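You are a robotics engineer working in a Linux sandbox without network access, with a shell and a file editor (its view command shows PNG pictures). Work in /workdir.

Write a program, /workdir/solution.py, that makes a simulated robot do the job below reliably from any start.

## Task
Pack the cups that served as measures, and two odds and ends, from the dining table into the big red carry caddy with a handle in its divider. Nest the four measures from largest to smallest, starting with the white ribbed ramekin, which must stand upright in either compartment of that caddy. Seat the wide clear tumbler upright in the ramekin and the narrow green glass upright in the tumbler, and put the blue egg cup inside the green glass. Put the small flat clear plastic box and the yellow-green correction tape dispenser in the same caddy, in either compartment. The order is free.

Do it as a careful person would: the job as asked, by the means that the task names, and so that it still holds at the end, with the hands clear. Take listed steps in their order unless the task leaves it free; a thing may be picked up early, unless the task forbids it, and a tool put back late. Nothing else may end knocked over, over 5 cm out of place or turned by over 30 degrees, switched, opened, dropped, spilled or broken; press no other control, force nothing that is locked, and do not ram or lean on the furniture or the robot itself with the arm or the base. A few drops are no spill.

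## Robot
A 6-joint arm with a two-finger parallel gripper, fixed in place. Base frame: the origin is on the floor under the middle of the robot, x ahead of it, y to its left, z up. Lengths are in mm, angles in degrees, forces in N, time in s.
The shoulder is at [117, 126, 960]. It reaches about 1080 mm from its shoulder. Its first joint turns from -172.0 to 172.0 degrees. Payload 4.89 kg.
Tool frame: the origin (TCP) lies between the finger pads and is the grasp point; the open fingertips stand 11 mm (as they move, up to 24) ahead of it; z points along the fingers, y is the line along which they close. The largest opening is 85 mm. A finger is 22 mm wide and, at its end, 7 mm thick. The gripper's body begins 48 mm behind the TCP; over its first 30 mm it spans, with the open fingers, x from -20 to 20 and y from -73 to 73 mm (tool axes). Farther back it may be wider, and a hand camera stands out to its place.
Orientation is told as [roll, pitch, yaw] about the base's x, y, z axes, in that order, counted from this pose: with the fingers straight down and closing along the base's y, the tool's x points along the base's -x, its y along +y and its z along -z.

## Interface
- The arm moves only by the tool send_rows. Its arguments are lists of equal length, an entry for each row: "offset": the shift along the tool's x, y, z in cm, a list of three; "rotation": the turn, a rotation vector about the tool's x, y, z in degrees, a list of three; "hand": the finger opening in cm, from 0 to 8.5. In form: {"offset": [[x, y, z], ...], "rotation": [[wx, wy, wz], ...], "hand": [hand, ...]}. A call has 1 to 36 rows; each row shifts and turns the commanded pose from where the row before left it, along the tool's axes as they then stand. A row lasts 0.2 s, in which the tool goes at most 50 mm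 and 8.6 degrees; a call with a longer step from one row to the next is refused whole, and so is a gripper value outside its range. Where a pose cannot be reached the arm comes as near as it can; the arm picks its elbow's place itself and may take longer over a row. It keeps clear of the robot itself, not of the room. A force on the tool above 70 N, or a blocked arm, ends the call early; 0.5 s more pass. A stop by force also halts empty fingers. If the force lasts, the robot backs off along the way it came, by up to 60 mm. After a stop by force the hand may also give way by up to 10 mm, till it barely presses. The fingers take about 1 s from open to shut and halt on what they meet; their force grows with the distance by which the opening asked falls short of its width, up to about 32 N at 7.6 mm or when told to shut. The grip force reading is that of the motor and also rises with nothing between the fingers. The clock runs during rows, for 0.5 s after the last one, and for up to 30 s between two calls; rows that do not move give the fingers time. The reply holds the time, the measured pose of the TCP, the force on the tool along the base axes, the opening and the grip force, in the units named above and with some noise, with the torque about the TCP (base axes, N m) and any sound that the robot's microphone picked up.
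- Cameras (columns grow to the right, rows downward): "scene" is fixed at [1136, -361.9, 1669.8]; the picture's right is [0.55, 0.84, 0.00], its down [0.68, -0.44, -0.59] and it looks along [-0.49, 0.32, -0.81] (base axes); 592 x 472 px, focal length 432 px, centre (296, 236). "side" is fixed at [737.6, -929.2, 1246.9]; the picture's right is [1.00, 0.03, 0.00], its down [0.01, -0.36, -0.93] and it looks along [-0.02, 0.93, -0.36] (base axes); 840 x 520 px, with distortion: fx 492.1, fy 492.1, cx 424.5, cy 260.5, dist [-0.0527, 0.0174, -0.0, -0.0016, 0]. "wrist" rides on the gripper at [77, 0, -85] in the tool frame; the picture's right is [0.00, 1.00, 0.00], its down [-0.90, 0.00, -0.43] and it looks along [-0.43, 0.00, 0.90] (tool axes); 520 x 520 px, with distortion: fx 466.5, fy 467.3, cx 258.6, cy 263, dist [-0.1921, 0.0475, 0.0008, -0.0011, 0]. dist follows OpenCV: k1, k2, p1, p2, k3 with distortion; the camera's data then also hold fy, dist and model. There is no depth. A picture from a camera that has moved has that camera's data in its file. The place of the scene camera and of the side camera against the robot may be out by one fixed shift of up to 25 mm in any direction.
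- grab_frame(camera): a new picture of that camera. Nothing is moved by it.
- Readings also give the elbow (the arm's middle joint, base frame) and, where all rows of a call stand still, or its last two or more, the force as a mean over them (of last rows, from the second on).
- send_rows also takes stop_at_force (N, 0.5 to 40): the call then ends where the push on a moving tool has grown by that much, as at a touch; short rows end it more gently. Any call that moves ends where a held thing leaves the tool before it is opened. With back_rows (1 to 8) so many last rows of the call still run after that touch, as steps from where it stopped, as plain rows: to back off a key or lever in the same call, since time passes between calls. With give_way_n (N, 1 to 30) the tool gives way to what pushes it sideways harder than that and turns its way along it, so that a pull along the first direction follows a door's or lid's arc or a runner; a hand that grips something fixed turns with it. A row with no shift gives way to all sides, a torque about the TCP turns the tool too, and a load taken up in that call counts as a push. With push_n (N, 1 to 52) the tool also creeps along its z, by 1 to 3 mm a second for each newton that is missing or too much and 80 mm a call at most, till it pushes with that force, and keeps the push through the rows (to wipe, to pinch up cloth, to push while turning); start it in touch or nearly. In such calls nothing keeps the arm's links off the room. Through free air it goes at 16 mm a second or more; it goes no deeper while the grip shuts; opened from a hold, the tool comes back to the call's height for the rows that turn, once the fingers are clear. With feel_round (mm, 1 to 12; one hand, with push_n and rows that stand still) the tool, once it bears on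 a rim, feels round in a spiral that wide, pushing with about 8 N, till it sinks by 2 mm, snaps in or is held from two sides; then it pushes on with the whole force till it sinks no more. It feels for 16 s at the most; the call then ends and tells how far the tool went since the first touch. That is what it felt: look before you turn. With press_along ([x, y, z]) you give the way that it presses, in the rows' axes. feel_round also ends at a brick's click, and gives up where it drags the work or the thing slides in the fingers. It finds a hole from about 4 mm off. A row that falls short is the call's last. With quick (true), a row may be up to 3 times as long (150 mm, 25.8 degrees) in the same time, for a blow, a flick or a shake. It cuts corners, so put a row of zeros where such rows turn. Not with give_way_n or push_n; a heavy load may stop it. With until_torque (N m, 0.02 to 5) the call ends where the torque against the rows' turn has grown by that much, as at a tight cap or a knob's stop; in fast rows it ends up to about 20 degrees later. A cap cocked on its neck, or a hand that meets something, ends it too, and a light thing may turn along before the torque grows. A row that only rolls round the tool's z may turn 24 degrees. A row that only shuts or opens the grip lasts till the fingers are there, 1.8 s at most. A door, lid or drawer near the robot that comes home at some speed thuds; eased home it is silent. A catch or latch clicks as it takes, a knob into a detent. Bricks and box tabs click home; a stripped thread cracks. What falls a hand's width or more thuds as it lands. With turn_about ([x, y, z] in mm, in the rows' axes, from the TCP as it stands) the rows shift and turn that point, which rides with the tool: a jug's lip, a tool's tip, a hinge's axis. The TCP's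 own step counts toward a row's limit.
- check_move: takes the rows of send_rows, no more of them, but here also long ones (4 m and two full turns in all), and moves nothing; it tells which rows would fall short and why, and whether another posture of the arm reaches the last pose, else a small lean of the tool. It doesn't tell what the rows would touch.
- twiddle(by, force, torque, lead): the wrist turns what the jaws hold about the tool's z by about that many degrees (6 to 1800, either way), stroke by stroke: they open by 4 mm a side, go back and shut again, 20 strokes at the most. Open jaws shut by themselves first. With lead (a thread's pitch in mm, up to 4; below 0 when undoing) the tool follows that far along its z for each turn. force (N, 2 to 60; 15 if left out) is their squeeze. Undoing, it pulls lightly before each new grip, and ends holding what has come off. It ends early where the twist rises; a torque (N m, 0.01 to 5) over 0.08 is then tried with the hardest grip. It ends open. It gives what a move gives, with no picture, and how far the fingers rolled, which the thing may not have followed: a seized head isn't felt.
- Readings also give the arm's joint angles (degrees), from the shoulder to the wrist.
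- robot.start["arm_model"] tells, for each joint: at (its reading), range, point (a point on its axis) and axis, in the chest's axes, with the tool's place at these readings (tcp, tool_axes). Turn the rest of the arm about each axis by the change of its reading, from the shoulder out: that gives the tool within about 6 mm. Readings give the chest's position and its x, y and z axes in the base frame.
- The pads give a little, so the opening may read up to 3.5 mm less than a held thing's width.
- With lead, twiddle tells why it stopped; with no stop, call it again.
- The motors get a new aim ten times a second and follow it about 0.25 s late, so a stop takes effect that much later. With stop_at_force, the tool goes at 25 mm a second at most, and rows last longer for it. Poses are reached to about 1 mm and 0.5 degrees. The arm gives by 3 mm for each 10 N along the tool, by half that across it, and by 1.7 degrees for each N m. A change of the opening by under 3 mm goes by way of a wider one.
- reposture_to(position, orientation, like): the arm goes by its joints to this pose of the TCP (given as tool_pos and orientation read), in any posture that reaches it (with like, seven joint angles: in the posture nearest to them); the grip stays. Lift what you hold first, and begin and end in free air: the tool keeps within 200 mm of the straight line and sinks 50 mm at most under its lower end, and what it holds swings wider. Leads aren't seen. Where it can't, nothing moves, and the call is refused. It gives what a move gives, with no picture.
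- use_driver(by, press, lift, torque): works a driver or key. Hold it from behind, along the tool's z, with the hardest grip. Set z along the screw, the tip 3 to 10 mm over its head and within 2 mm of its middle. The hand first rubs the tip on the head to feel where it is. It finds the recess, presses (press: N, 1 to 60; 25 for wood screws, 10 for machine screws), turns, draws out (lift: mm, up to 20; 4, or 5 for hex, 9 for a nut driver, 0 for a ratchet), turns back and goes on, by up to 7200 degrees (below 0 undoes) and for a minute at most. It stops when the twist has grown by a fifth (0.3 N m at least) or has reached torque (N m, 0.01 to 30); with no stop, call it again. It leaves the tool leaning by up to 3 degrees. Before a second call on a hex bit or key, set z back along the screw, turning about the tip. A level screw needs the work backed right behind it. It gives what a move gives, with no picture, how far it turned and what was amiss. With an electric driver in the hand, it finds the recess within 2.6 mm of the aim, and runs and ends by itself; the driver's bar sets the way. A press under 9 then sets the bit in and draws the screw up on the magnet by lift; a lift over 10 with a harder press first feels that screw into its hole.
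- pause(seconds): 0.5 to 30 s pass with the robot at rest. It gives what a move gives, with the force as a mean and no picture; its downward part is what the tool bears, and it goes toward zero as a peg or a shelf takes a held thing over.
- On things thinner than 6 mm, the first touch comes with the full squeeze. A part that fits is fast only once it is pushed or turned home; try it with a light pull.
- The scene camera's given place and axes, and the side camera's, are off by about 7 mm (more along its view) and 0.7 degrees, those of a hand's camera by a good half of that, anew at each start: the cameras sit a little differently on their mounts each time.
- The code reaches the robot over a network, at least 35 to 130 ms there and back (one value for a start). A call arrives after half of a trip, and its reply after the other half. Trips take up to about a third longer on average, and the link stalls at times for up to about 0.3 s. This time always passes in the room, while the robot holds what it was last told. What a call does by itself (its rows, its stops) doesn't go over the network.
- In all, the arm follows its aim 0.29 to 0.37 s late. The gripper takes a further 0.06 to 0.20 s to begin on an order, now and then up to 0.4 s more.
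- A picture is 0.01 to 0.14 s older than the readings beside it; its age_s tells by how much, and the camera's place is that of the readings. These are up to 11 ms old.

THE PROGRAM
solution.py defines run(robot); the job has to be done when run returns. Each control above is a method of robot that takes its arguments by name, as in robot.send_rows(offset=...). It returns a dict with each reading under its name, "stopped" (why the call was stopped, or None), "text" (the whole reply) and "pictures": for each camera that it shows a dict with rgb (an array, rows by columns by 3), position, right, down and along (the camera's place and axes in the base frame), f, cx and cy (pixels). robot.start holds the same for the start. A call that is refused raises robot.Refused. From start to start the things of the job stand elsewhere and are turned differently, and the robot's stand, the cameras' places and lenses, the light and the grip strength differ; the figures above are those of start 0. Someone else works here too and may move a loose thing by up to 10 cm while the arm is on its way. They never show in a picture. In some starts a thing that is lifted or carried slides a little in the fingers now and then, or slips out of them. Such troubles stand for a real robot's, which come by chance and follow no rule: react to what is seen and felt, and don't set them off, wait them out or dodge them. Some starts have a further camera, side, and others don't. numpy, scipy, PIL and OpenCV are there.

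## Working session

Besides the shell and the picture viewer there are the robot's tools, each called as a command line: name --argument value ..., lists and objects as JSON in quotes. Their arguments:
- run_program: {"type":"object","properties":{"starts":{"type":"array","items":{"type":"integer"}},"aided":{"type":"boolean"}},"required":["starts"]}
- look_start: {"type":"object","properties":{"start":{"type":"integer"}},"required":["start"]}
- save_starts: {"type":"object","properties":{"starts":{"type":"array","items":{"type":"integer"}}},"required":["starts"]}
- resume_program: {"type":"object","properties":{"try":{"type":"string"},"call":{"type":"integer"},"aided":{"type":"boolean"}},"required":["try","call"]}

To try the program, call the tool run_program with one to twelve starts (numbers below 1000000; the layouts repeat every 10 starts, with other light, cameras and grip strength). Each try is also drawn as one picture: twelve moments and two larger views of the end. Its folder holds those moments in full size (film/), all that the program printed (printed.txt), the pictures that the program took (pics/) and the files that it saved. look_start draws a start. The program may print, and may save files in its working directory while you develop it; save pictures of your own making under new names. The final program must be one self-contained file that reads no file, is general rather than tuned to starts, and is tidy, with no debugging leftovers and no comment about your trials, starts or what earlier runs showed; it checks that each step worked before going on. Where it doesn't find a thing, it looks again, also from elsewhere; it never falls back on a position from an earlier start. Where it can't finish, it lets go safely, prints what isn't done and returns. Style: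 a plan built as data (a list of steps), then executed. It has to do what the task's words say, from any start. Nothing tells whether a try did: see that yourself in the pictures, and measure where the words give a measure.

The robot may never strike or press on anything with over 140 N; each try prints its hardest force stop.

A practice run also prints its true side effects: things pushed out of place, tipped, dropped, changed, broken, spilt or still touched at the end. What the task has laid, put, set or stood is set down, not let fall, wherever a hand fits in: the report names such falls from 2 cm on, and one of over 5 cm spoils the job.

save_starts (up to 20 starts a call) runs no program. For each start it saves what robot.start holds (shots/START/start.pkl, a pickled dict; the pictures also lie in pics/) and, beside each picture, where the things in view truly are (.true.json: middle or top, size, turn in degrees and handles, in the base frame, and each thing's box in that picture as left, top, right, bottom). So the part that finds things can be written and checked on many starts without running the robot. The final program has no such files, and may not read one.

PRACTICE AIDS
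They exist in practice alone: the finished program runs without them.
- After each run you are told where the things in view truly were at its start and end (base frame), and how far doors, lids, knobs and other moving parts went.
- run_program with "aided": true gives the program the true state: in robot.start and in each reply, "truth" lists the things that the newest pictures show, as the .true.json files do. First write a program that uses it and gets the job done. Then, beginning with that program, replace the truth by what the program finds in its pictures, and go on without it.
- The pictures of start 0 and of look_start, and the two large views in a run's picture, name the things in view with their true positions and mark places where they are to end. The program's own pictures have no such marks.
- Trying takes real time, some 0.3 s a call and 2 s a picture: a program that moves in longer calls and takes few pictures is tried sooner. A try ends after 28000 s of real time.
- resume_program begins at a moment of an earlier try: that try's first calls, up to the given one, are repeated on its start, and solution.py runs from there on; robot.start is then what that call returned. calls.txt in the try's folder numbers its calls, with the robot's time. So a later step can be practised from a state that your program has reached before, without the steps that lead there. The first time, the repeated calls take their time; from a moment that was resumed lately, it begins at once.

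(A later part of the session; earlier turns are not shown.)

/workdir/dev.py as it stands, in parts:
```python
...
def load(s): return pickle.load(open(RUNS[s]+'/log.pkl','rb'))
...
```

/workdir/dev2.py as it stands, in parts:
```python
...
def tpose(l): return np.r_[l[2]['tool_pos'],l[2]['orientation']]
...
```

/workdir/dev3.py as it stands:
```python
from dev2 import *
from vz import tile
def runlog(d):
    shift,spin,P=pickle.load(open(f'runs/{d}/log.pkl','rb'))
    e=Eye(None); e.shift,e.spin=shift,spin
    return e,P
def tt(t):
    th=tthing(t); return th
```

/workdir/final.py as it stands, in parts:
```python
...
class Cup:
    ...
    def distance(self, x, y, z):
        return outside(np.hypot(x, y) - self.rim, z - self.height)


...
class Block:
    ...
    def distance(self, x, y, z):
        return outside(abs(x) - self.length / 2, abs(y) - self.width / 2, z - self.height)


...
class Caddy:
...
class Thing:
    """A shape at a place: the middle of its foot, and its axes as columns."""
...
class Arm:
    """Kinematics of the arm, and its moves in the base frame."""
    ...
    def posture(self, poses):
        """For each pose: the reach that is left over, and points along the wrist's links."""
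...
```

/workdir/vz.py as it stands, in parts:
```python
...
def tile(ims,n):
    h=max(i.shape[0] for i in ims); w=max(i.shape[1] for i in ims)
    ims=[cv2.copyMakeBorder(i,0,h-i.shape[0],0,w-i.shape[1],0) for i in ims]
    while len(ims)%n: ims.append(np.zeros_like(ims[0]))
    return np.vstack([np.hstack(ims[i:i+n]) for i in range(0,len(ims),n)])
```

run_program --starts '[31,32,33,34,35,36,37,38,39]' --aided true

```text
start 31: the program ran to its end; ended at 370 s after 189 calls; force stops 0; side effects: none; picture: runs/012_start31/film.png
truly, at the start (base frame, mm): ramekin middle [621.0, -130.0, 795.0], turned 179.0 degrees; carry caddy middle [741.0, 100.0, 876.0], turned 0.0 degrees; tumbler middle [760.0, -150.0, 816.0], turned 180.0 degrees; water glass middle [922.0, -257.0, 835.0], turned 138.0 degrees; egg cup middle [650.0, -270.0, 801.0], turned 180.0 degrees; clear clip box middle [635.0, -387.0, 781.0], turned -175.0 degrees; correction tape middle [831.0, -253.0, 792.0], turned -78.0 degrees
truly, at the end (base frame, mm): ramekin middle [660.0, 40.0, 798.0], turned -118.0 degrees; carry caddy middle [741.0, 100.0, 876.0], turned 0.0 degrees; tumbler middle [662.0, 41.0, 829.0], turned -92.0 degrees; water glass middle [663.0, 40.0, 860.0], turned -127.0 degrees; egg cup middle [663.0, 41.0, 835.0], turned 58.0 degrees; clear clip box middle [661.0, 158.0, 786.0], turned 90.0 degrees; correction tape middle [802.0, 159.0, 797.0], turned 89.0 degrees; large envelope middle [829.0, 385.0, 848.0], turned -124.0 degrees; envelope middle [830.0, 407.0, 866.0], turned -76.0 degrees; envelope middle [846.0, 394.0, 852.0], turned -111.0 degrees; envelope middle [841.0, 409.0, 869.0], turned -110.0 degrees; envelope middle [792.0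, 384.0, 818.0], turned -115.0 degrees; large envelope middle [801.0, 387.0, 823.0], turned -131.0 degrees; envelope middle [830.0, 370.0, 808.0], turned -112.0 degrees; envelope middle [818.0, 391.0, 828.0], turned -126.0 degrees; envelope middle [823.0, 414.0, 858.0], turned -138.0 degrees
  31.6 survey table 770.0 [-5.  -5.   0.3] [ 2.9 -3.4 -3.6] missing []
 344.8 sight correction tape False 0.24 [740.7 158.3 774. ] err[-61.3  -0.7  -0.5] tilt0 caddy [740.4 100.8 770. ] err[ -0.6   0.8 -47. ] tilt0
 353.5 seek correction tape [803.9 159.8 770. ]
 370.1 end

start 32: the program ran to its end; ended at 432 s after 239 calls; force stops 0; side effects: none; picture: runs/012_start32/film.png
truly, at the start (base frame, mm): ramekin middle [621.0, -230.0, 795.0], turned 179.0 degrees; carry caddy middle [741.0, 0.0, 876.0], turned 0.0 degrees; tumbler middle [760.0, -250.0, 816.0], turned 180.0 degrees; water glass middle [952.0, -325.0, 835.0], turned 0.0 degrees; egg cup middle [650.0, -370.0, 801.0], turned 180.0 degrees; clear clip box middle [635.0, -488.0, 781.0], turned -175.0 degrees; correction tape middle [844.0, -372.0, 792.0], turned -18.0 degrees
truly, at the end (base frame, mm): ramekin middle [661.0, -64.0, 798.0], turned -111.0 degrees; carry caddy middle [741.0, 0.0, 876.0], turned 0.0 degrees; tumbler middle [661.0, -64.0, 829.0], turned -95.0 degrees; water glass middle [876.0, -262.0, 835.0], turned 2.0 degrees; egg cup middle [650.0, -370.0, 801.0], turned 180.0 degrees; clear clip box middle [701.0, 60.0, 786.0], turned -90.0 degrees; correction tape middle [782.0, 58.0, 797.0], turned -90.0 degrees; large envelope middle [829.0, 285.0, 848.0], turned -124.0 degrees; envelope middle [830.0, 306.0, 866.0], turned -76.0 degrees; envelope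 middle [792.0, 284.0, 818.0], turned -115.0 degrees; large envelope middle [801.0, 287.0, 823.0], turned -131.0 degrees; envelope middle [846.0, 294.0, 852.0], turned -111.0 degrees; envelope middle [841.0, 308.0, 869.0], turned -110.0 degrees; envelope middle [818.0, 291.0, 828.0], turned -126.0 degrees; envelope middle [830.0, 269.0, 808.0], turned -112.0 degrees; large envelope middle [798.0, 269.0, 795.0], turned -81.0 degrees
Not done: the green glass into the tumbler (the green glass cannot be made out from close by)
Not done: the egg cup into the green glass (the green glass is not in its place)
 255.3 seek green glass [ 875.8 -262.7  770. ]
 259.9 sight green glass False 0.71 [ 875.8 -262.7  770. ] err[-0.2 -0.7  0. ] tilt0 caddy [741.1  -1.  770. ] err[  0.1  -0.  -46. ] tilt0
 268.5 seek green glass [ 876.  -262.4  770. ]
 268.5 RESULT green glass the green glass cannot be made out from close by
 387.9 sight green glass False 0.72 [ 876.  -262.4  770. ] err[-0.  -0.4  0. ] tilt0 caddy [741.4  -0.8 770. ] err[  0.4  -0.8 -47. ] tilt0
 396.6 seek green glass [ 876.  -262.3  770. ]
 401.2 sight green glass False 0.71 [ 876.  -262.3  770. ] err[ 0.  -0.3  0. ] tilt0 caddy [741.4  -0.8 770. ] err[  0.4  -0.8 -47. ] tilt0
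 409.9 seek green glass [ 875.8 -262.4  770. ]
 414.5 sight green glass False 0.72 [ 875.8 -262.4  770. ] err[-0.2 -0.4  0. ] tilt0 caddy [741.4  -0.8 770. ] err[  0.4  -0.8 -47. ] tilt0
 423.1 seek green glass [ 875.6 -262.6  770. ]
 423.1 RESULT green glass the green glass cannot be made out from close by
 432.0 end

start 33: the program ran to its end; ended at 395 s after 211 calls; force stops 0; side effects: none; picture: runs/012_start33/film.png
truly, at the start (base frame, mm): ramekin middle [382.0, -566.0, 795.0], turned 134.0 degrees; carry caddy middle [630.0, -488.0, 876.0], turned -45.0 degrees; tumbler middle [467.0, -679.0, 816.0], turned 135.0 degrees; water glass middle [431.0, -792.0, 835.0], turned 105.0 degrees; egg cup middle [304.0, -686.0, 801.0], turned 135.0 degrees; clear clip box middle [210.0, -758.0, 781.0], turned 140.0 degrees; correction tape middle [493.0, -892.0, 792.0], turned 3.0 degrees; gym towel middle [-181.0, -582.0, 871.0], its own corners [[-155.0, -737.0, 894.0], [-35.0, -601.0, 849.0], [-178.0, -475.0, 773.0], [-330.0, -564.0, 824.0]], 72% lying open
truly, at the end (base frame, mm): ramekin middle [532.0, -474.0, 798.0], turned -168.0 degrees; carry caddy middle [630.0, -489.0, 876.0], turned -45.0 degrees; tumbler middle [534.0, -474.0, 829.0], turned -151.0 degrees; water glass middle [533.0, -474.0, 860.0], turned 153.0 degrees; egg cup middle [532.0, -475.0, 835.0], turned 14.0 degrees; clear clip box middle [617.0, -387.0, 786.0], turned -135.0 degrees; correction tape middle [670.0, -447.0, 797.0], turned -135.0 degrees; large envelope middle [894.0, -349.0, 848.0], turned -169.0 degrees; envelope middle [750.0, -253.0, 772.0], turned -137.0 degrees; envelope middle [867.0, -324.0, 818.0], turned -160.0 degrees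; large envelope middle [875.0, -328.0, 823.0], turned -176.0 degrees; envelope middle [783.0, -266.0, 777.0], turned -125.0 degrees; envelope middle [910.0, -335.0, 866.0], turned -121.0 degrees; large envelope middle [861.0, -339.0, 795.0], turned -125.0 degrees; envelope middle [891.0, -337.0, 828.0], turned -171.0 degrees; envelope middle [912.0, -355.0, 852.0], turned -156.0 degrees
  30.8 survey table 769.2 [-2.8  2.   6.9] [2.1 1.7 0. ] missing []
 148.1 TROUBLE ['carry_out:green glass'] pick:green glass stopped in row 6: the held thing left the tool; the commanded pose is now the measured one [
 213.1 TROUBLE ['carry_out:egg cup'] check_load it is not on the fingers [ 306.6 -684.1 1091.1    0.     0.1  -35.9] 18.8
 394.5 end

start 34: the program ran to its end; ended at 360 s after 178 calls; force stops 0; side effects: none; picture: runs/012_start34/film.png
truly, at the start (base frame, mm): ramekin middle [671.0, -130.0, 795.0], turned 179.0 degrees; carry caddy middle [791.0, 100.0, 876.0], turned 0.0 degrees; tumbler middle [810.0, -150.0, 816.0], turned 180.0 degrees; water glass middle [914.0, -257.0, 835.0], turned -38.0 degrees; egg cup middle [700.0, -270.0, 801.0], turned -180.0 degrees; clear clip box middle [685.0, -387.0, 781.0], turned -175.0 degrees; correction tape middle [837.0, -365.0, 792.0], turned -57.0 degrees
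truly, at the end (base frame, mm): ramekin middle [710.0, 40.0, 798.0], turned -122.0 degrees; carry caddy middle [791.0, 100.0, 876.0], turned 0.0 degrees; tumbler middle [712.0, 40.0, 829.0], turned -123.0 degrees; water glass middle [712.0, 40.0, 860.0], turned 14.0 degrees; egg cup middle [715.0, 38.0, 835.0], turned 55.0 degrees; clear clip box middle [711.0, 158.0, 786.0], turned 90.0 degrees; correction tape middle [788.0, 157.0, 797.0], turned -90.0 degrees; large envelope middle [879.0, 385.0, 848.0], turned -124.0 degrees; envelope middle [709.0, 351.0, 772.0], turned -92.0 degrees; envelope middle [842.0, 384.0, 818.0], turned -115.0 degrees; large envelope middle [851.0, 387.0, 823.0], turned -131.0 degrees; envelope middle [742.0, 366.0, 777.0], turned -80.0 degrees; envelope middle [880.0, 407.0, 866.0], turned -76.0 degrees; large envelope middle [848.0, 369.0, 795.0], turned -80.0 degrees; envelope middle [891.0, 409.0, 869.0], turned -110.0 degrees; envelope middle [896.0, 394.0, 852.0], turned -111.0 degrees
  32.5 survey table 770.0 [-3.9  4.3  5.7] [-0.5  3.3 -1.2] missing []
 359.6 end

start 35: the program ran to its end; ended at 1013 s after 470 calls; force stops 0; side effects: none; picture: runs/012_start35/film.png
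truly, at the start (base frame, mm): ramekin middle [671.0, -230.0, 795.0], turned 179.0 degrees; carry caddy middle [791.0, 0.0, 876.0], turned 0.0 degrees; tumbler middle [810.0, -250.0, 816.0], turned 180.0 degrees; water glass middle [881.0, -380.0, 835.0], turned -126.0 degrees; egg cup middle [700.0, -370.0, 801.0], turned 180.0 degrees; clear clip box middle [685.0, -488.0, 781.0], turned -175.0 degrees; correction tape middle [993.0, -431.0, 792.0], turned -33.0 degrees; gym towel middle [283.0, -639.0, 871.0], its own corners [[411.0, -731.0, 894.0], [400.0, -550.0, 849.0], [209.0, -562.0, 773.0], [165.0, -732.0, 824.0]], 72% lying open
truly, at the end (base frame, mm): ramekin middle [710.0, -53.0, 798.0], turned -117.0 degrees; carry caddy middle [792.0, 5.0, 876.0], turned -2.0 degrees; tumbler middle [712.0, -52.0, 829.0], turned -109.0 degrees; water glass middle [710.0, -51.0, 860.0], turned 153.0 degrees; egg cup middle [712.0, -54.0, 835.0], turned 63.0 degrees; clear clip box middle [716.0, 67.0, 785.0], turned 98.0 degrees; correction tape middle [791.0, 62.0, 797.0], turned -81.0 degrees; large envelope middle [879.0, 285.0, 848.0], turned -124.0 degrees; envelope middle [842.0, 284.0, 818.0], turned -115.0 degrees; envelope middle [709.0, 251.0, 772.0], turned -92.0 degrees; large envelope middle [851.0, 287.0, 823.0], turned -131.0 degrees; envelope middle [742.0, 266.0, 777.0], turned -80.0 degrees; envelope middle [880.0, 306.0, 866.0], turned -76.0 degrees; large envelope middle [848.0, 269.0, 795.0], turned -81.0 degrees; envelope middle [891.0, 308.0, 869.0], turned -110.0 degrees; envelope middle [896.0, 294.0, 852.0], turned -111.0 degrees
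 415.0 landing -0.28 [892.  -66.2 806.4   0.  -41.6  99.9]
 432.9 TROUBLE ['carry_out:correction tape'] feel_to stopped in row 9: the arm was blocked (forearm on something outside); the commanded pose i [ 714.
 477.0 landing -0.35 [770.7  67.5 807.7   0.  -42.9 -90.1]
 542.8 TROUBLE ['carry_out:correction tape'] feel_to stopped in row 36: the arm was blocked (forearm on something outside); the commanded pose  [793.8
 605.7 TROUBLE ['carry_out:correction tape'] feel_to stopped in row 36: the arm was blocked (forearm on something outside); the commanded pose  [795.5
 669.5 TROUBLE ['carry_out:correction tape'] feel_to stopped in row 36: the arm was blocked (forearm on something outside); the commanded pose  [796.5
 697.3 RESULT correction tape stopped in row 36: the arm was blocked (forearm on something outside); the commanded pose is now the measured one
 744.9 TROUBLE ['carry_out:correction tape'] put:correction tape there is nothing to set it on [797.6  63.4 813.2   1.4 -12.9 -81.3] 30.1
 808.7 TROUBLE ['carry_out:correction tape'] put:correction tape there is nothing to set it on [794.3  64.5 811.6   0.7 -12.8 -81. ] 29.9
 871.9 TROUBLE ['carry_out:correction tape'] feel_to stopped in row 36: the arm was blocked (forearm on something outside); the commanded pose  [795.5
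 937.2 TROUBLE ['carry_out:correction tape'] feel_to stopped in row 1: the arm was blocked (forearm on something outside); the commanded pose i [796.6
1013.4 end

start 36: the program ran to its end; ended at 389 s after 208 calls; force stops 0; side effects: none; picture: runs/012_start36/film.png
truly, at the start (base frame, mm): ramekin middle [621.0, -180.0, 795.0], turned 179.0 degrees; carry caddy middle [741.0, 50.0, 876.0], turned 0.0 degrees; tumbler middle [760.0, -200.0, 816.0], turned 180.0 degrees; water glass middle [815.0, -417.0, 835.0], turned 118.0 degrees; egg cup middle [650.0, -320.0, 801.0], turned 180.0 degrees; clear clip box middle [635.0, -438.0, 781.0], turned -175.0 degrees; correction tape middle [915.0, -361.0, 792.0], turned 117.0 degrees
truly, at the end (base frame, mm): ramekin middle [657.0, -13.0, 798.0], turned -118.0 degrees; carry caddy middle [741.0, 49.0, 876.0], turned 0.0 degrees; tumbler middle [659.0, -12.0, 829.0], turned -142.0 degrees; water glass middle [658.0, -11.0, 860.0], turned 41.0 degrees; egg cup middle [656.0, -10.0, 835.0], turned 65.0 degrees; clear clip box middle [681.0, 109.0, 786.0], turned 91.0 degrees; correction tape middle [761.0, 107.0, 797.0], turned 90.0 degrees; large envelope middle [829.0, 335.0, 848.0], turned -124.0 degrees; envelope middle [792.0, 334.0, 818.0], turned -115.0 degrees; envelope middle [830.0, 356.0, 866.0], turned -76.0 degrees; large envelope middle [801.0, 337.0, 823.0], turned -131.0 degrees; envelope middle [846.0, 344.0, 852.0], turned -111.0 degrees; envelope middle [841.0, 358.0, 869.0], turned -110.0 degrees; large envelope middle [798.0, 319.0, 795.0], turned -81.0 degrees; envelope middle [818.0, 341.0, 828.0], turned -126.0 degrees; envelope middle [830.0, 319.0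, 808.0], turned -112.0 degrees
  30.0 survey table 770.0 [ 1.6 -1.9 -3.2] [-0.5 -2.6  3.2] missing []
 103.9 TROUBLE ['carry_out:tumbler'] approach:tumbler it is no longer where it was [ 762.3 -201.9  894.     0.   -10.    18.3] 84.6
 112.5 sight tumbler False 0.07 [ 759.4 -201.   770. ] err[ 28.4 -46.    0. ] tilt0 caddy [740.9  48.6 770. ] err[ -0.1  -0.4 -47. ] tilt0
 121.3 seek tumbler [ 730.5 -155.7  770. ]
 388.6 end

start 37: the program ran to its end; ended at 68 s after 32 calls; force stops 0; side effects: none; picture: runs/012_start37/film.png
truly, at the start (base frame, mm): ramekin middle [621.0, -130.0, 795.0], turned 179.0 degrees; carry caddy middle [741.0, 100.0, 876.0], turned 0.0 degrees; tumbler middle [760.0, -150.0, 816.0], turned 180.0 degrees; water glass middle [911.0, -285.0, 835.0], turned -88.0 degrees; egg cup middle [650.0, -270.0, 801.0], turned 180.0 degrees; clear clip box middle [635.0, -388.0, 781.0], turned -175.0 degrees; correction tape middle [810.0, -330.0, 792.0], turned 27.0 degrees
truly, at the end (base frame, mm): ramekin middle [621.0, -130.0, 795.0], turned 179.0 degrees; carry caddy middle [741.0, 100.0, 876.0], turned 0.0 degrees; tumbler middle [760.0, -150.0, 816.0], turned 180.0 degrees; water glass middle [911.0, -285.0, 835.0], turned -88.0 degrees; egg cup middle [650.0, -270.0, 801.0], turned 180.0 degrees; clear clip box middle [635.0, -388.0, 781.0], turned -175.0 degrees; correction tape middle [810.0, -330.0, 792.0], turned 27.0 degrees
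Stopped: the carry caddy is nowhere to be seen
Not done: the ramekin into the carry caddy (not begun)
Not done: the tumbler into the ramekin (not begun)
Not done: the green glass into the tumbler (not begun)
Not done: the egg cup into the green glass (not begun)
Not done: the clear box into the carry caddy (not begun)
Not done: the correction tape into the carry caddy (not begun)
  67.7 TROUBLE ['survey'] seek:carry caddy the carry caddy is nowhere to be seen [ 485.   564.9 1139.7   -0.3    1.9  119.6] 85.2
  67.7 end

start 38: the program ran to its end; ended at 388 s after 206 calls; force stops 0; side effects: none; picture: runs/012_start38/film.png
truly, at the start (base frame, mm): ramekin middle [621.0, -180.0, 795.0], turned 179.0 degrees; carry caddy middle [741.0, 50.0, 876.0], turned 0.0 degrees; tumbler middle [760.0, -200.0, 816.0], turned 180.0 degrees; water glass middle [938.0, -267.0, 835.0], turned 63.0 degrees; egg cup middle [650.0, -320.0, 801.0], turned 180.0 degrees; clear clip box middle [635.0, -438.0, 781.0], turned -175.0 degrees; correction tape middle [832.0, -401.0, 792.0], turned 16.0 degrees
truly, at the end (base frame, mm): ramekin middle [659.0, -12.0, 798.0], turned -120.0 degrees; carry caddy middle [740.0, 50.0, 876.0], turned 0.0 degrees; tumbler middle [661.0, -12.0, 829.0], turned -126.0 degrees; water glass middle [661.0, -12.0, 860.0], turned -47.0 degrees; egg cup middle [664.0, -13.0, 835.0], turned 64.0 degrees; clear clip box middle [680.0, 109.0, 785.0], turned 90.0 degrees; correction tape middle [760.0, 108.0, 797.0], turned -90.0 degrees; large envelope middle [829.0, 335.0, 848.0], turned -124.0 degrees; envelope middle [792.0, 334.0, 818.0], turned -115.0 degrees; envelope middle [830.0, 356.0, 866.0], turned -76.0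 degrees; large envelope middle [801.0, 337.0, 823.0], turned -131.0 degrees; envelope middle [846.0, 344.0, 852.0], turned -111.0 degrees; envelope middle [841.0, 358.0, 869.0], turned -110.0 degrees; large envelope middle [798.0, 319.0, 795.0], turned -81.0 degrees; envelope middle [818.0, 341.0, 828.0], turned -126.0 degrees; envelope middle [830.0, 319.0, 808.0], turned -112.0 degrees
  52.6 seek green glass [ 937.7 -268.7  770. ]
  52.6 survey table 770.0 [ 2.  -1.2 -1.4] [-0.8 -3.3  1.3] missing []
 112.2 TROUBLE ['carry_out:tumbler'] approach:tumbler it is no longer where it was [ 762.4 -200.7  892.5    0.    -9.9   18.5] 85.1
 120.7 sight tumbler False 0.09 [ 759.8 -201.3  770. ] err[-33.2 -42.3   0. ] tilt0 caddy [740.9  49.1 770. ] err[  0.9  -0.9 -47. ] tilt0
 129.2 seek tumbler [ 791.7 -160.7  770. ]
 387.7 end

start 39: the program ran to its end; ended at 358 s after 184 calls; force stops 0; side effects: none; picture: runs/012_start39/film.png
truly, at the start (base frame, mm): ramekin middle [621.0, -130.0, 795.0], turned 179.0 degrees; carry caddy middle [741.0, 100.0, 876.0], turned 0.0 degrees; tumbler middle [760.0, -150.0, 816.0], turned 180.0 degrees; water glass middle [930.0, -283.0, 835.0], turned 126.0 degrees; egg cup middle [650.0, -270.0, 801.0], turned 180.0 degrees; clear clip box middle [635.0, -388.0, 781.0], turned -175.0 degrees; correction tape middle [805.0, -284.0, 792.0], turned 108.0 degrees; coral t-shirt middle [370.0, 24.0, 806.0], its own corners (two of the hem, then the upper outer ends) [[433.0, 331.0, 705.0], [243.0, 279.0, 627.0], [261.0, -195.0, 614.0], [647.0, -91.0, 771.0]], the middle of its top edge [397.0, -233.0, 822.0], 56% lying open
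truly, at the end (base frame, mm): ramekin middle [658.0, 41.0, 798.0], turned -123.0 degrees; carry caddy middle [741.0, 100.0, 876.0], turned 0.0 degrees; tumbler middle [657.0, 42.0, 829.0], turned -95.0 degrees; water glass middle [659.0, 41.0, 860.0], turned -135.0 degrees; egg cup middle [662.0, 41.0, 835.0], turned 64.0 degrees; clear clip box middle [659.0, 161.0, 786.0], turned 90.0 degrees; correction tape middle [741.0, 159.0, 797.0], turned -90.0 degrees; large envelope middle [829.0, 385.0, 848.0], turned -124.0 degrees; envelope middle [792.0, 384.0, 818.0], turned -115.0 degrees; envelope middle [659.0, 351.0, 772.0], turned -92.0 degrees; large envelope middle [801.0, 387.0, 823.0], turned -131.0 degrees; envelope middle [830.0, 406.0, 866.0], turned -76.0 degrees; envelope middle [692.0, 366.0, 777.0], turned -80.0 degrees; large envelope middle [798.0, 369.0, 795.0], turned -81.0 degrees; envelope middle [841.0, 408.0, 869.0], turned -110.0 degrees; envelope middle [846.0, 394.0, 852.0], turned -111.0 degrees
  30.3 survey table 769.2 [-6.6  3.2  3.1] [-2.1 -2.9 -5.5] missing []
 358.2 end
```

```bash
cd /workdir && echo ---37 && cut -c1-170 runs/012_start37/log.txt | head -20; echo ---32; grep -n "glass" runs/012_start32/log.txt | cut -c1-190 | head -12;  grep -B1 "sight green glass" runs/012_start32/log.txt | cut -c1-120 | head -8; echo ---31; grep -A28 "grasp \[ 8[23]" runs/012_start31/log.txt | grep -v match | cut -c1-170; echo ---33;  grep -B8 "not on the fingers" runs/012_start33/log.txt | cut -c1-170
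```

```text
---37
     0.0 pic 0 scene [ 362.5  138.4 1283.4    0.     0.    -0. ] 85.2 lag 
     0.0 search ramekin 1 (array([ 661.3, -113.3,  760. ]), 0, 46, [0.53, 1.0, 2.26], 'err[ 40.3  16.7 -12. ] tilt2')
     0.0 search tumbler 1 (array([ 622. , -137.9,  760. ]), 0, 92, [0.44, 1.0, 2.0], 'err[-138.    12.1  -10. ] tilt0')
     0.0 search green glass 1 None
     0.0 search egg cup 1 (array([ 691.2, -262.1,  760. ]), 0, 62, [0.56, 1.0, 15.15], 'err[ 41.2   7.9 -10. ] tilt0')
     0.0 search clear box 1 None
     0.0 search correction tape 1 (array([ 860.4, -324.1,  760. ]), 27, 45, [0.39, 1.0, 1.76], 'err[50.4  5.9 -9.5] tilt0')
       0.0 pic 1 scene [ 362.5  138.4 1283.4    0.     0.    -0. ] 85.2 lag 
       0.0 search carry caddy 1 None
      16.1 pic 2 wrist [ 758.4  -84.8 1140.1    0.     1.8   59.7] 85.2 lag [ 0.7  0.1 -0.8]
      18.9 pic 3 wrist [ 765.6    8.7 1140.4    0.     5.1  -10.2] 85.2 lag [ 0.5 -0.2 -0.6]
      21.6 pic 4 wrist [ 794.3   96.9 1140.7    0.     1.9  -80.5] 85.2 lag [ 0.1 -0.2 -1.2]
      21.6 search carry caddy 3 None
      25.9 pic 5 wrist [ 743.9 -283.9 1138.3   -0.1    1.7 -110.2] 85.2 lag [ 0.6  0.2 -0.7]
      28.6 pic 6 wrist [ 673.9 -344.4 1143.    -0.3    5.1  -40.3] 85.2 lag [ 0.3 -0.2 -0.7]
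      31.4 pic 7 wrist [ 624.3 -422.5 1137.3    0.4    1.4   29.7] 85.2 lag [ 0.5 -0.1 -0.5]
      31.4 search carry caddy 3 None
      36.3 pic 8 wrist [ 709.1  278.  1137.1    0.1    1.8   89.5] 85.2 lag [ 0.1 -0.1 -0.6]
      39.0 pic 9 wrist [ 666.8  357.6 1140.9    0.     5.3   19.9] 85.2 lag [ 0.2 -0.2 -0.7]
      41.8 pic 10 wrist [ 644.2  451.4 1138.1   -0.1    1.7  -50.1] 85.2 lag [ 0.3 -0.  -0.8]
---32
4:     0.0 search green glass 1 (array([ 949.4, -330.4,  760. ]), 0, 130, [0.4, 1.0, 2.12], 'err[ -2.6  -5.4 -10. ] tilt0')
20:    30.4 search green glass 6 None
26:    30.4 search green glass 6 None
31:      30.4 search green glass 1 (array([ 952.4, -331. ,  770. ]), 0, 130, [0.41, 1.0, 1.96], 'err[ 0.4 -6.   0. ] tilt0')
35:      52.5 search green glass 3 (array([ 951.3, -326.4,  770. ]), 0, 130, [0.64, 3.0, 3.08], 'err[-0.7 -1.4  0. ] tilt0')
36:      52.5 seek green glass [ 951.3 -326.4  770. ]
44:    52.5 green glass [ 951.3 -326.4  770. ] err[-0.7 -1.4  0. ] tilt0
150:     221.6 sight green glass True 0.75 [ 952.5 -326.4  770. ] err[ 0.5 -1.4  0. ] tilt0 caddy [741.1  -1.  770. ] err[  0.1  -0.  -46. ] tilt0
153:       225.7 TROUBLE ['carry_out:green glass'] approach:green glass it is no longer where it was [ 956.3 -326.6  936.     0.   -25.     1.5] 85.1
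157:     233.3 sight green glass False 0.04 [ 952.5 -326.4  770. ] err[ 76.5 -64.4   0. ] tilt0 caddy [741.1  -1.  770. ] err[  0.1  -0.  -46. ] tilt0
161:     241.9 search green glass 3 (array([ 876. , -262.7,  770. ]), 0, 130, [0.67, 3.0, 1.25], 'err[-0.  -0.7  0. ] tilt0')
162:     241.9 seek green glass [ 876.  -262.7  770. ]
     221.6    match 0.75/1.8/c3.4 [ 952.5 -326.4  770. ] tilt 0.0
     221.6 sight green glass True 0.75 [ 952.5 -326.4  770. ] err[ 0.5 -1.4  0. ] tilt0 caddy [741.1  -1.  770. ] err[  
--
     233.3    match 0.04/1.8/c2.4 [ 953.3 -313.9  770. ] tilt 0.0
     233.3 sight green glass False 0.04 [ 952.5 -326.4  770. ] err[ 76.5 -64.4   0. ] tilt0 caddy [741.1  -1.  770. ] er
--
     246.6    match 0.71/2.0/c0.9 [ 876.5 -262.7  770. ] tilt 0.0
     246.6 sight green glass False 0.71 [ 876.  -262.7  770. ] err[-0.  -0.7  0. ] tilt0 caddy [741.1  -1.  770. ] err[ 
---31
       300.8 grasp [ 831.5 -254.2  805.2    0.   -10.   102.8] shift [-1.2  1.2  0. ] mid [ 0.   0.  12.9] err[0.  1.  0.5] tilt0
         305.7 feel False left [ 0.4 -0.2  0.3  0.1 -0.1 -0.2]
         307.6 opening 0 30.0 20.4
         311.9 pic 46 wrist [ 830.5 -254.6 1054.9    0.1  -10.1  102.6] 30.0 lag [-0.  -0.2 -0.4]
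         311.9 load correction tape mid [-0.3 -0.  13.2] tilt 0.1 err[-0.1  0.9 -0.1] tilt0
     311.9 landing 0.67 [740.7 160.9 809.5   0.  -10.  -90.1]
         322.9 feel False left [ 0.1  0.3 -0.2 -0.1 -0.2 -0. ]
         322.9 pic 47 wrist [740.8 161.2 953.3  -0.1 -10.2 -90.1] 30.0 lag [ 0.1 -0.3 -0.8]
         322.9 load correction tape mid [ 0.5 -0.  11.7] tilt 2.7 err[-0.2 -0.4  1.7] tilt0
         331.8 feel True left [-0.4 -0.2 15.8  0.1 -0.1 -0.1]
         333.9 opening 40 39.8 0.0
     343.4 pic 48 wrist [ 776.1  158.6 1019.6   -0.2   10.5   -0. ] 85.0 lag [-0.1 -0.5 -0.8]
     344.8 pic 49 wrist [ 698.4  158.3 1019.3    0.4    1.6    0. ] 85.0 lag [ 0.4  0.1 -0.6]
     344.8 sight correction tape False 0.24 [740.7 158.3 774. ] err[-61.3  -0.7  -0.5] tilt0 caddy [740.4 100.8 770. ] err[ -0.6   0.8 -47. ] tilt0
     347.8 pic 50 wrist [ 703.4  249.6 1150.2   -0.2    1.4  -67.8] 85.0 lag [ 0.1 -0.5 -0.7]
     350.6 pic 51 wrist [ 694.8  157.2 1150.6    0.     5.4    1.8] 85.0 lag [-0.1 -0.  -1. ]
     353.5 pic 52 wrist [ 710.2   65.  1149.2    0.     1.8   71.8] 85.0 lag [ 0.  -0.2 -0.7]
     353.5 search correction tape 3 (array([803.9, 159.8, 770. ]), 89, 45, [0.41, 3.0, 1.07], 'err[ 1.9  0.8 -4.5] tilt0')
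---33
     199.5 sight egg cup True 0.81 [ 305.7 -686.1  769.2] err[ 1.7 -0.1 -0.8] tilt0 caddy [ 630.3 -489.   769.2] err[  0.3  -1.  -46.8] tilt0
       203.7 pic 34 wrist [ 303.9 -687.9  885.4    0.     0.   -35.9] 2.5 lag [ 0.4 -0.1 -0.5]
       203.7    match 0.76/0.7/c5.3 [ 304.7 -685.8  769.2] tilt 0.0
       203.7 grasp [ 304.7 -685.8  840.1    0.     0.   -35.9] shift [-1.   0.2  0. ] mid [ 0.   0.  39.9] err[ 0.7  0.2 -0.8] tilt0
         207.3 feel False left [ 1.1  2.2 -1.9  0.   0.1 -0. ]
         208.9 opening 19 18.8 0.1
         213.1 pic 35 wrist [ 306.6 -684.1 1091.1    0.     0.1  -35.9] 18.8 lag [ 0.5 -0.1 -0.9]
         213.1    match 0.13/0.3/c10.2 [ 308.2 -685.3 1021. ] tilt 0.6
         213.1 TROUBLE ['carry_out:egg cup'] check_load it is not on the fingers [ 306.6 -684.1 1091.1    0.     0.1  -35.9] 18.8
```

```bash
cd /workdir && awk '$1>380 && $1<620' runs/012_start35/log.txt | grep -v "match\|pic " | cut -c1-230; ls runs/012_start35/film
```

```text
       387.4 feel False left [-1.2 -2.3  4.7  0.4 -0.1 -0.2]
       389.3 opening 40 40.0 0.1
     399.3 sight correction tape True 0.71 [ 994.  -435.9  769.8] err[ 1.  -1.9  0.2] tilt0 caddy [790.6  -0.2 769.8] err[ -0.4  -0.2 -47.2] tilt0
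       405.3 grasp [ 987.  -430.4  802.2    0.   -40.   327.2] shift [0. 1. 0.] mid [-0.   0.  12.9] err[ 1.  -0.9  0.2] tilt0
         408.9 feel False left [-0.1  1.8  2.   0.2  0.4  0.1]
         410.8 opening 0 29.8 30.8
         415.0 load correction tape mid [ 0.7  0.  12.9] tilt 1.8 err[-0.5  0.6  1.2] tilt0
     415.0 landing -0.28 [892.  -66.2 806.4   0.  -41.6  99.9]
     415.0 landing 1.0 [ 698.7 -362.7  802.4    0.   -41.6  285. ]
         428.0 feel False left [ 0.7  0.9 -0.4 -0.   0.   0. ]
         428.0 load correction tape mid [ 0.7 -0.  19.7] tilt 3.0 err[ 0.6 -3.9 -4.2] tilt2
         432.9 TROUBLE ['carry_out:correction tape'] feel_to stopped in row 9: the arm was blocked (forearm on something outside); the commanded pose i [ 714.5 -367.   833.3    2.6  -46.4  -76.9] 29.8
       449.6 feel True left [ 1.5 -0.7  4.2 -0.1 -0.1  0.1]
       451.3 opening 40 40.1 0.1
     461.2 sight correction tape True 0.69 [ 996.  -438.4  769.8] err[-0.  -2.4  0.2] tilt0 caddy [790.6  -0.2 769.8] err[ -0.4  -0.2 -47.2] tilt0
       467.2 grasp [ 989.8 -432.   802.2    0.   -40.   330.1] shift [1.  2.2 0. ] mid [-0.   0.  12.9] err[ 1.  -0.1  0.2] tilt0
         470.9 feel False left [ 1.4 -2.  -0.4  0.1 -0.1 -0.1]
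         472.8 opening 0 29.9 30.7
         477.0 load correction tape mid [ 0.7 -0.  14.9] tilt 2.8 err[ 3.6 -1.7 -2.2] tilt0
     477.0 landing -0.35 [770.7  67.5 807.7   0.  -42.9 -90.1]
     477.0 landing 1.0 [ 799.8 -250.1  803.7    0.   -42.9    0. ]
         490.0 feel False left [-0.5 -3.   1.1  0.3 -0.1 -0.1]
         490.0 load correction tape mid [ 0.8 -0.  15.6] tilt 0.3 err[ 4.3 -0.1 -3.1] tilt3
         495.6 feel True left [-0.8 -0.  12.7 -0.4 -0.3  0.3]
         497.0 opening 40 40.1 0.0
     507.2 sight correction tape True 0.73 [ 805.  -249.9  769.8] err[1.  0.1 0.2] tilt0 caddy [790.6  -0.2 769.8] err[ -0.4  -0.2 -47.2] tilt0
       513.1 grasp [ 803.  -249.4  805.     0.   -10.    -0. ] shift [0.2 0.5 0. ] mid [ 0.   0.  12.9] err[1.2 0.6 0.2] tilt0
         517.9 feel False left [-0.8  2.7 -0.8  0.4  0.  -0.3]
         519.6 opening 0 29.8 31.0
         523.7 load correction tape mid [-1.  -0.  13.2] tilt 2.0 err[ 1.3 -0.  -0.7] tilt0
     523.7 landing 0.58 [790.1  61.5 808.9   0.  -12.  -80.1]
         531.8 feel False left [-0.5 -1.9 -0.8  0.1 -0.  -0. ]
         531.8 load correction tape mid [-0.2 -0.   9.9] tilt 3.2 err[0.  0.3 2.4] tilt2
         542.8 TROUBLE ['carry_out:correction tape'] feel_to stopped in row 36: the arm was blocked (forearm on something outside); the commanded pose  [793.8  59.6 829.3   1.7 -16.  -80.6] 29.8
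       559.3 feel True left [-2.8  1.   1.6 -0.1  0.2 -0.1]
       561.0 opening 40 40.0 0.0
     570.6 sight correction tape True 0.73 [ 803.2 -249.1  769.8] err[ 1.2 -1.1  0.2] tilt0 caddy [790.6  -0.2 769.8] err[ -1.4  -2.2 -47.2] tilt0
       576.4 grasp [ 801.2 -248.4  805.     0.   -10.    -0.3] shift [0.2 0.8 0. ] mid [ 0.   0.  12.9] err[ 1.5 -0.4  0.2] tilt0
         580.0 feel False left [-0.2 -0.5 -1.7  0.   0.  -0.1]
         581.9 opening 0 30.0 30.9
         586.3 load correction tape mid [-0.3 -0.  12.4] tilt 0.7 err[ 1.1 -0.1 -1.5] tilt0
     586.3 landing 0.67 [790.7  60.4 808.4   0.  -10.7 -90.1]
         594.6 feel False left [-0.8 -3.  -1.1  0.2 -0.  -0.2]
         594.6 load correction tape mid [ 0.  -0.   8.6] tilt 3.5 err[-0.1 -0.1  1.9] tilt1
         605.7 TROUBLE ['carry_out:correction tape'] feel_to stopped in row 36: the arm was blocked (forearm on something outside); the commanded pose  [795.5  63.4 825.1   1.7 -14.1 -90.1] 30.0
00_0s.png
01_46s.png
02_82s.png
03_124s.png
04_176s.png
05_250s.png
06_316s.png
07_445s.png
08_619s.png
09_768s.png
10_898s.png
11_1013s.png
```

```bash
cd /workdir && python3 - <<'E'
from dev3 import *
e,P=runlog('012_start35')
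for i,l in enumerate(P):
    if 330<l[2]['time_s']<620 and 'check_load' in l[0] or 'approach' in l[0]:
        r=l[2]; print(i,r['time_s'],l[0][10:22],l[0][-22:],tpose(l).round(0),np.round(r['joint angles']),np.round(r['elbow']))
ims=[cv2.imread(f) for f in sorted(glob.glob('runs/012_start35/film/*'))[6:12]]
cv2.imwrite('v/a.png',tile(ims,3))
E
awk '$1>300 && $1<392' runs/012_start35/log.txt | grep -v "match\|pic " | cut -c1-230; grep -n -i "blocked" runs/012_start35/calls.txt | cut -c1-400 | head -3
```

```text
14 67.9 ramekin/move mekin/approach:ramekin [ 684. -275.  857.    5.    0.   12.] [-36.  35.   0.  86. 117.  87. -49.] [ 264. -138. 1306.]
21 117.8 tumbler/move mbler/approach:tumbler [ 811. -250.  893.    0.  -10.   17.] [-30.  42.   0.  71. 120.  83. -47.] [ 310. -139. 1274.]
28 164.8 green glass/ s/approach:green glass [ 883. -380.  933.    0.  -10.  -18.] [-34.  59.   0.  34. 103.  87. -15.] [ 365. -198. 1179.]
36 190.7 green glass/ s/approach:green glass [ 796. -347.  935.   -0.   -0.   10.] [-35.  48.   0.  52. 100.  90. -45.] [ 323. -175. 1244.]
43 237.8 egg cup/move g cup/approach:egg cup [ 699. -370.  885.    0.   -0.    4.] [-41.  39.   0.  75. 114.  90. -45.] [ 266. -169. 1291.]
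50 287.9 clear box/mo box/approach:clear box [ 686. -487.  842.    0.  -10.    5.] [-50.  46.   0.  72. 124.  82. -54.] [ 261. -229. 1256.]
57 340.2 correction t proach:correction tape [ 986. -427.  850.    0.  -40.  -34.] [-32.  72.   0.  35. 147.  90.   1.] [ 406. -211. 1086.]
58 350.0 correction t ection tape/check_load [ 990. -425. 1052.    0.  -40.  -34.] [-32.  68.   0.  15. 123.  91.   1.] [ 401. -203. 1121.]
59 362.5 correction t ection tape/check_load [ 699. -362.  835.    0.  -42.  -75.] [-31.  44.   0.  99. 176. 117.  35.] [ 312. -146. 1268.]
62 405.3 correction t proach:correction tape [ 988. -433.  847.    0.  -40.  -33.] [-32.  73.   0.  33. 147.  90.   0.] [ 407. -212. 1081.]
63 415.0 correction t ection tape/check_load [ 987. -427. 1050.    0.  -40.  -33.] [-32.  67.   0.  17. 123.  90.   0.] [ 393. -202. 1128.]
64 428.0 correction t ection tape/check_load [ 699. -362.  832.    0.  -42.  -75.] [-31.  44.   0.  98. 175. 117.  36.] [ 315. -147. 1267.]
67 467.2 correction t proach:correction tape [ 989. -432.  847.    0.  -40.  -30.] [-33.  73.   0.  34. 147.  88.  -2.] [ 404. -215. 1081.]
68 477.0 correction t ection tape/check_load [ 991. -432. 1052.    0.  -40.  -30.] [-33.  69.   0.  12. 121.  88.  -2.] [ 396. -212. 1112.]
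69 490.0 correction t ection tape/check_load [ 799. -253.  835.    0.  -43.   -0.] [-36.  44.   0.  99. 180.  66. -28.] [ 305. -171. 1262.]
72 513.1 correction t proach:correction tape [ 802. -250.  848.    0.  -10.    0.] [-30.  44.   0.  76. 129.  85. -30.] [ 316. -140. 1270.]
73 523.7 correction t ection tape/check_load [ 801. -246. 1055.    0.  -10.   -0.] [-30.  34.   0.  60. 103.  85. -29.] [ 273. -112. 1312.]
74 531.8 correction t ection tape/check_load [790.  60. 952.   0. -12. -80.] [ -2.  35.   0.  73. 111. 102.  78.] [ 302.   -1. 1308.]
77 576.4 correction t proach:correction tape [ 800. -246.  852.    0.  -10.   -0.] [-30.  43.   0.  77. 129.  85. -29.] [ 315. -140. 1271.]
78 586.3 correction t ection tape/check_load [ 804. -247. 1056.    0.  -10.   -0.] [-30.  35.   0.  60. 103.  85. -29.] [ 274. -115. 1311.]
79 594.6 correction t ection tape/check_load [790.  57. 951.   0. -11. -90.] [ -2.  36.   0.  71. 108. 101.  88.] [ 310.   -4. 1308.]
82 639.9 correction t proach:correction tape [ 800. -252.  852.    0.  -10.   -1.] [-30.  43.   0.  77. 129.  85. -29.] [ 315. -138. 1269.]
93 714.9 correction t proach:correction tape [ 797. -249.  852.   -0.  -10.   -2.] [-30.  43.   0.  78. 129.  86. -28.] [ 314. -138. 1274.]
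98 778.1 correction t proach:correction tape [ 796. -248.  851.   -0.  -10.   -2.] [-30.  43.   0.  78. 129.  85. -28.] [ 312. -139. 1273.]
103 842.4 correction t proach:correction tape [ 799. -247.  851.    0.  -10.   -1.] [-30.  43.   0.  77. 129.  85. -28.] [ 313. -139. 1272.]
108 905.9 correction t proach:correction tape [ 799. -246.  852.    0.  -10.   -2.] [-30.  43.   0.  78. 129.  85. -28.] [ 314. -142. 1272.]
113 971.0 correction t proach:correction tape [ 795. -249.  847.   -0.  -10.   -2.] [-30.  43.   0.  78. 130.  85. -28.] [ 313. -138. 1271.]
         306.7 feel False left [ 0.9 -2.2 -3.9  0.2  0.3 -0.3]
         306.7 load clear box mid [ 1.   0.  17.5] tilt 1.0 err[-0.2 -0.9 -0.5] tilt1
         315.8 feel True left [ 0.6  1.8 12.7  0.   0.1 -0.3]
         317.4 opening 57 57.8 0.0
     328.6 sight clear box True 0.80 [713.4  59.6 775. ] err[ 0.4 -0.4  0. ] tilt0 caddy [790.6  -0.2 769.8] err[ -0.4  -0.2 -47.2] tilt0
   328.6 RESULT clear box None
     333.5 sight correction tape True 0.71 [ 994.2 -432.9  769.8] err[ 1.2 -1.9  0.2] tilt0 caddy [790.6  -0.2 769.8] err[ -0.4  -0.2 -47.2] tilt0
       340.2 grasp [ 987.3 -427.6  802.2    0.   -40.   326.8] shift [0.  0.8 0. ] mid [-0.   0.  12.9] err[ 1.2 -1.1  0.2] tilt0
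         344.0 feel False left [ 0.4  0.5 -1.5 -0.3 -0.3 -0. ]
         345.6 opening 0 30.1 30.9
         350.0 load correction tape mid [ 1.  -0.  13.3] tilt 2.0 err[ 1.  -0.7 -2. ] tilt0
     350.0 landing -0.32 [892.  -66.4 806.8   0.  -42.3  99.9]
     350.0 landing 1.0 [ 698.7 -362.5  802.8    0.   -42.3  285. ]
         362.5 feel False left [ 0.   0.3  2.   0.4 -0.1 -0. ]
         362.5 load correction tape mid [ 1.  -0.  13.3] tilt 0.3 err[-0.1 -1.1 -1.7] tilt2
         369.7 TROUBLE ['carry_out:correction tape'] feel_to stopped in row 8: the arm was blocked; the commanded pose is now the measured one [ 704.6 -365.8  807.8    1.   -43.2  -75.8] 30.1
       387.4 feel False left [-1.2 -2.3  4.7  0.4 -0.1 -0.2]
       389.3 opening 40 40.0 0.1
```

View /workdir/v/a.png

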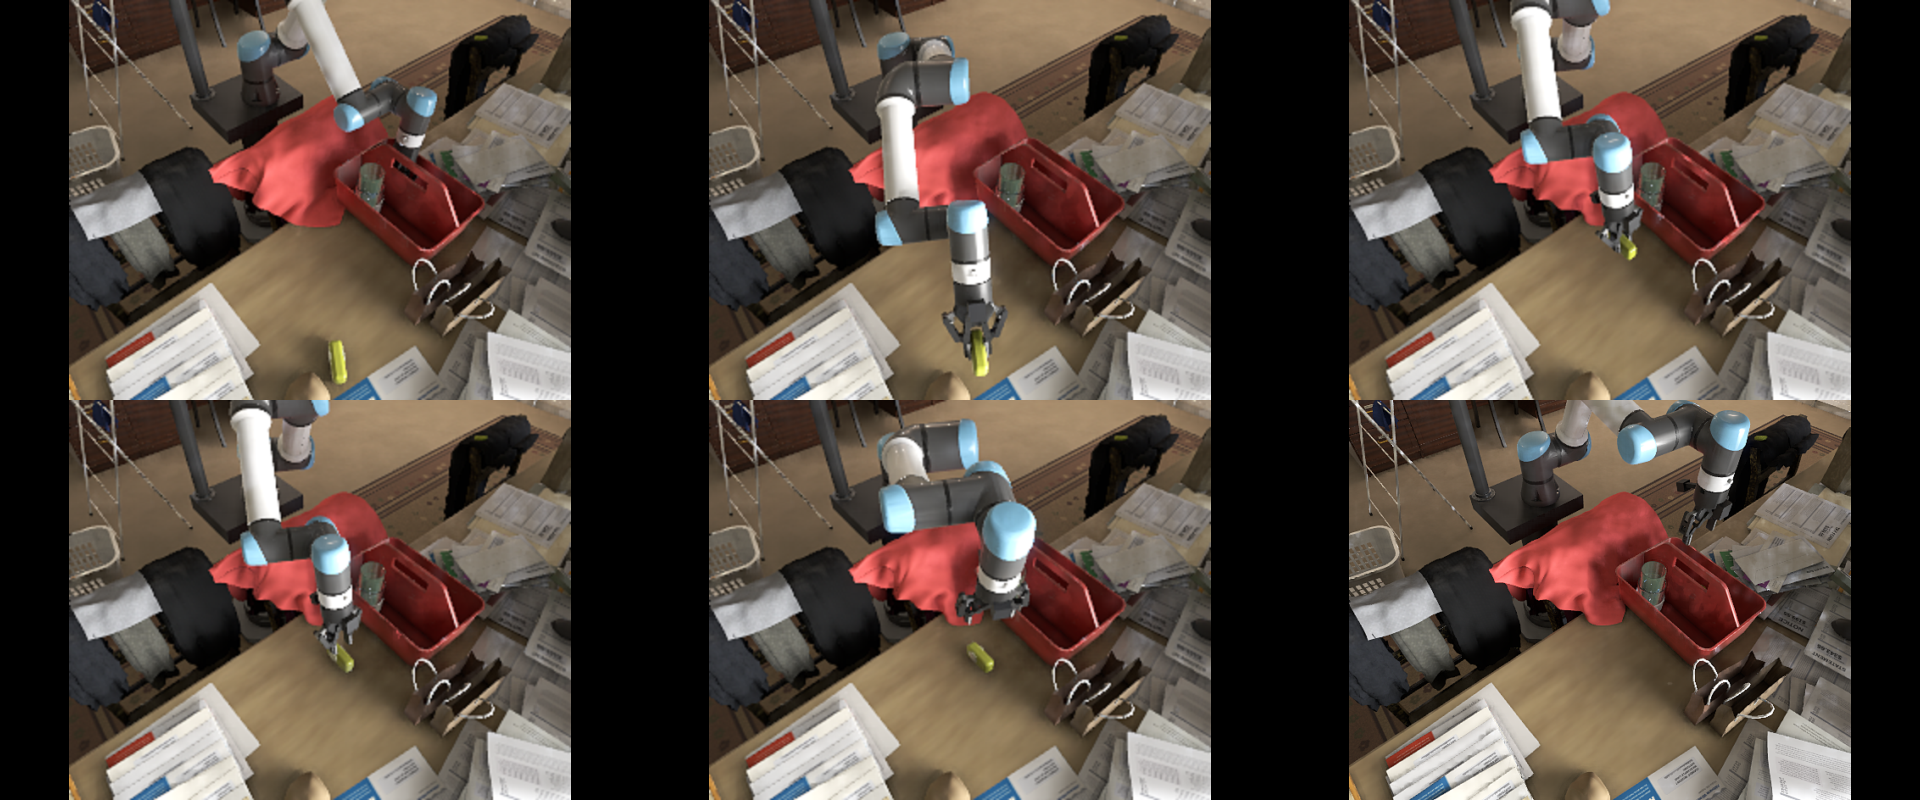

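```bash
cd /workdir && python3 - <<'E'
from dev3 import *
st=pickle.load(open('shots/5/start.pkl','rb'))
class R: start=st
a=Arm(R); print('hand',a.hand_length,'link',a.wrist_link,'side',a.side_offset,a.upper_arm,a.forearm,a.base)
print(st['arm_model'])
def show(tag,pose,cad):
    C=Thing(Caddy(),np.array([*cad,770.]))
    j=a.posture(np.array(pose,float))[1][0]; print(tag,'\n',np.c_[j,C.distance(j)].round(0)[[0,2,4]].tolist())
show('blk1',[714.5,-367,833.3,2.6,-46.4,-76.9],(791,0))
show('blk0',[704.6,-365.8,807.8,1,-43.2,-75.8],(791,0))
show('blk2',[793.8,59.6,829.3,1.7,-16,-80.6],(791,0))
show('blk3',[795.5,63.4,825.1,1.7,-14.1,-90.1],(791,0))
show('ok box35',[713,60,802,0,-10.7,-90],(791,0))
show('ok 34',[788,159,809,0,-10.7,-90],(791,100))
show('ok 0',[760,109,809,0,-10.7,-90],(741,50))
show('ok 32',[782,58,809,0,-10.7,-90],(741,0))
show('ok 32b',[701,60,802,0,-10.7,-90],(741,0))
show('ok stop',[799.8,-250.1,803.7,0,-42.9,0],(791,0))
E
grep -c . runs/012_start35/calls.txt; grep -n " 54[0-9]\.\| 53[0-9]\." runs/012_start35/calls.txt | cut -c1-300 | head
```

```text
hand 242.00000115884532 link 99.93656732049917 side 133.99136 424.9884440711639 392.06439463204305 [ 60.1   0.2 960. ]
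{'at': [-81.56, -4.26, 0.0, 80.14, 75.88, 90.0, -81.53], 'range': [[-170.0, 170.0], [-95.0, 112.0], [0.0, 0.0], [2.0, 164.0], [-66.0, 273.0], [-170.0, 170.0], [-175.0, 175.0]], 'point': [[60.0, 0.0, 0.0], [196.5, 20.3, 0.0], [196.5, 20.3, 0.0], [62.3, 32.3, 423.8], [118.1, -343.8, 519.4], [243.7, -325.1, 519.4], [258.4, -424.0, 419.4]], 'axis': [[0.0, 0.0, 1.0], [0.9892, 0.1468, 0.0], [0.0, 0.0, 0.0], [0.9892, 0.1468, 0.0], [-0.9892, -0.1468, 0.0], [-0.1468, 0.9892, 0.0], [0.0, 0.0, -1.0]], 'slides': [False, False, False, False, False, False, False], 'tcp': [258.4, -424.0, 277.4], 'tool_axes': [[-1.0, 0.0004, 0.0], [0.0004, 1.0, 0.0], [0.0, 0.0, -1.0]]}
blk1 
 [[664.0, -199.0, 1000.0, 132.0], [596.0, -159.0, 939.0, 68.0], [528.0, -274.0, 939.0, 186.0]]
blk0 
 [[660.0, -206.0, 984.0, 123.0], [589.0, -164.0, 928.0, 66.0], [520.0, -278.0, 928.0, 191.0]]
blk2 
 [[776.0, 124.0, 1062.0, 144.0], [676.0, 126.0, 1054.0, 141.0], [674.0, -8.0, 1054.0, 74.0]]
blk3 
 [[788.0, 122.0, 1060.0, 141.0], [689.0, 124.0, 1056.0, 141.0], [686.0, -10.0, 1056.0, 76.0]]
ok box35 
 [[713.0, 105.0, 1040.0, 116.0], [613.0, 109.0, 1039.0, 143.0], [607.0, -24.0, 1039.0, 105.0]]
ok 34 
 [[788.0, 204.0, 1047.0, 119.0], [689.0, 194.0, 1049.0, 112.0], [701.0, 61.0, 1049.0, 76.0]]
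ok 0 
 [[760.0, 154.0, 1047.0, 119.0], [660.0, 151.0, 1047.0, 117.0], [664.0, 17.0, 1047.0, 73.0]]
ok 32 
 [[782.0, 103.0, 1047.0, 118.0], [682.0, 107.0, 1046.0, 121.0], [676.0, -27.0, 1046.0, 69.0]]
ok 32b 
 [[701.0, 105.0, 1040.0, 116.0], [601.0, 110.0, 1039.0, 126.0], [595.0, -24.0, 1039.0, 77.0]]
ok stop 
 [[635.0, -250.0, 981.0, 152.0], [570.0, -203.0, 921.0, 102.0], [492.0, -312.0, 921.0, 233.0]]
470
262:262 531.8 s send_rows
263:263 531.8 s grab_frame
264:264 533.0 s send_rows
265:265 534.1 s send_rows
266:266 542.8 s send_rows
267:267 547.7 s send_rows
```

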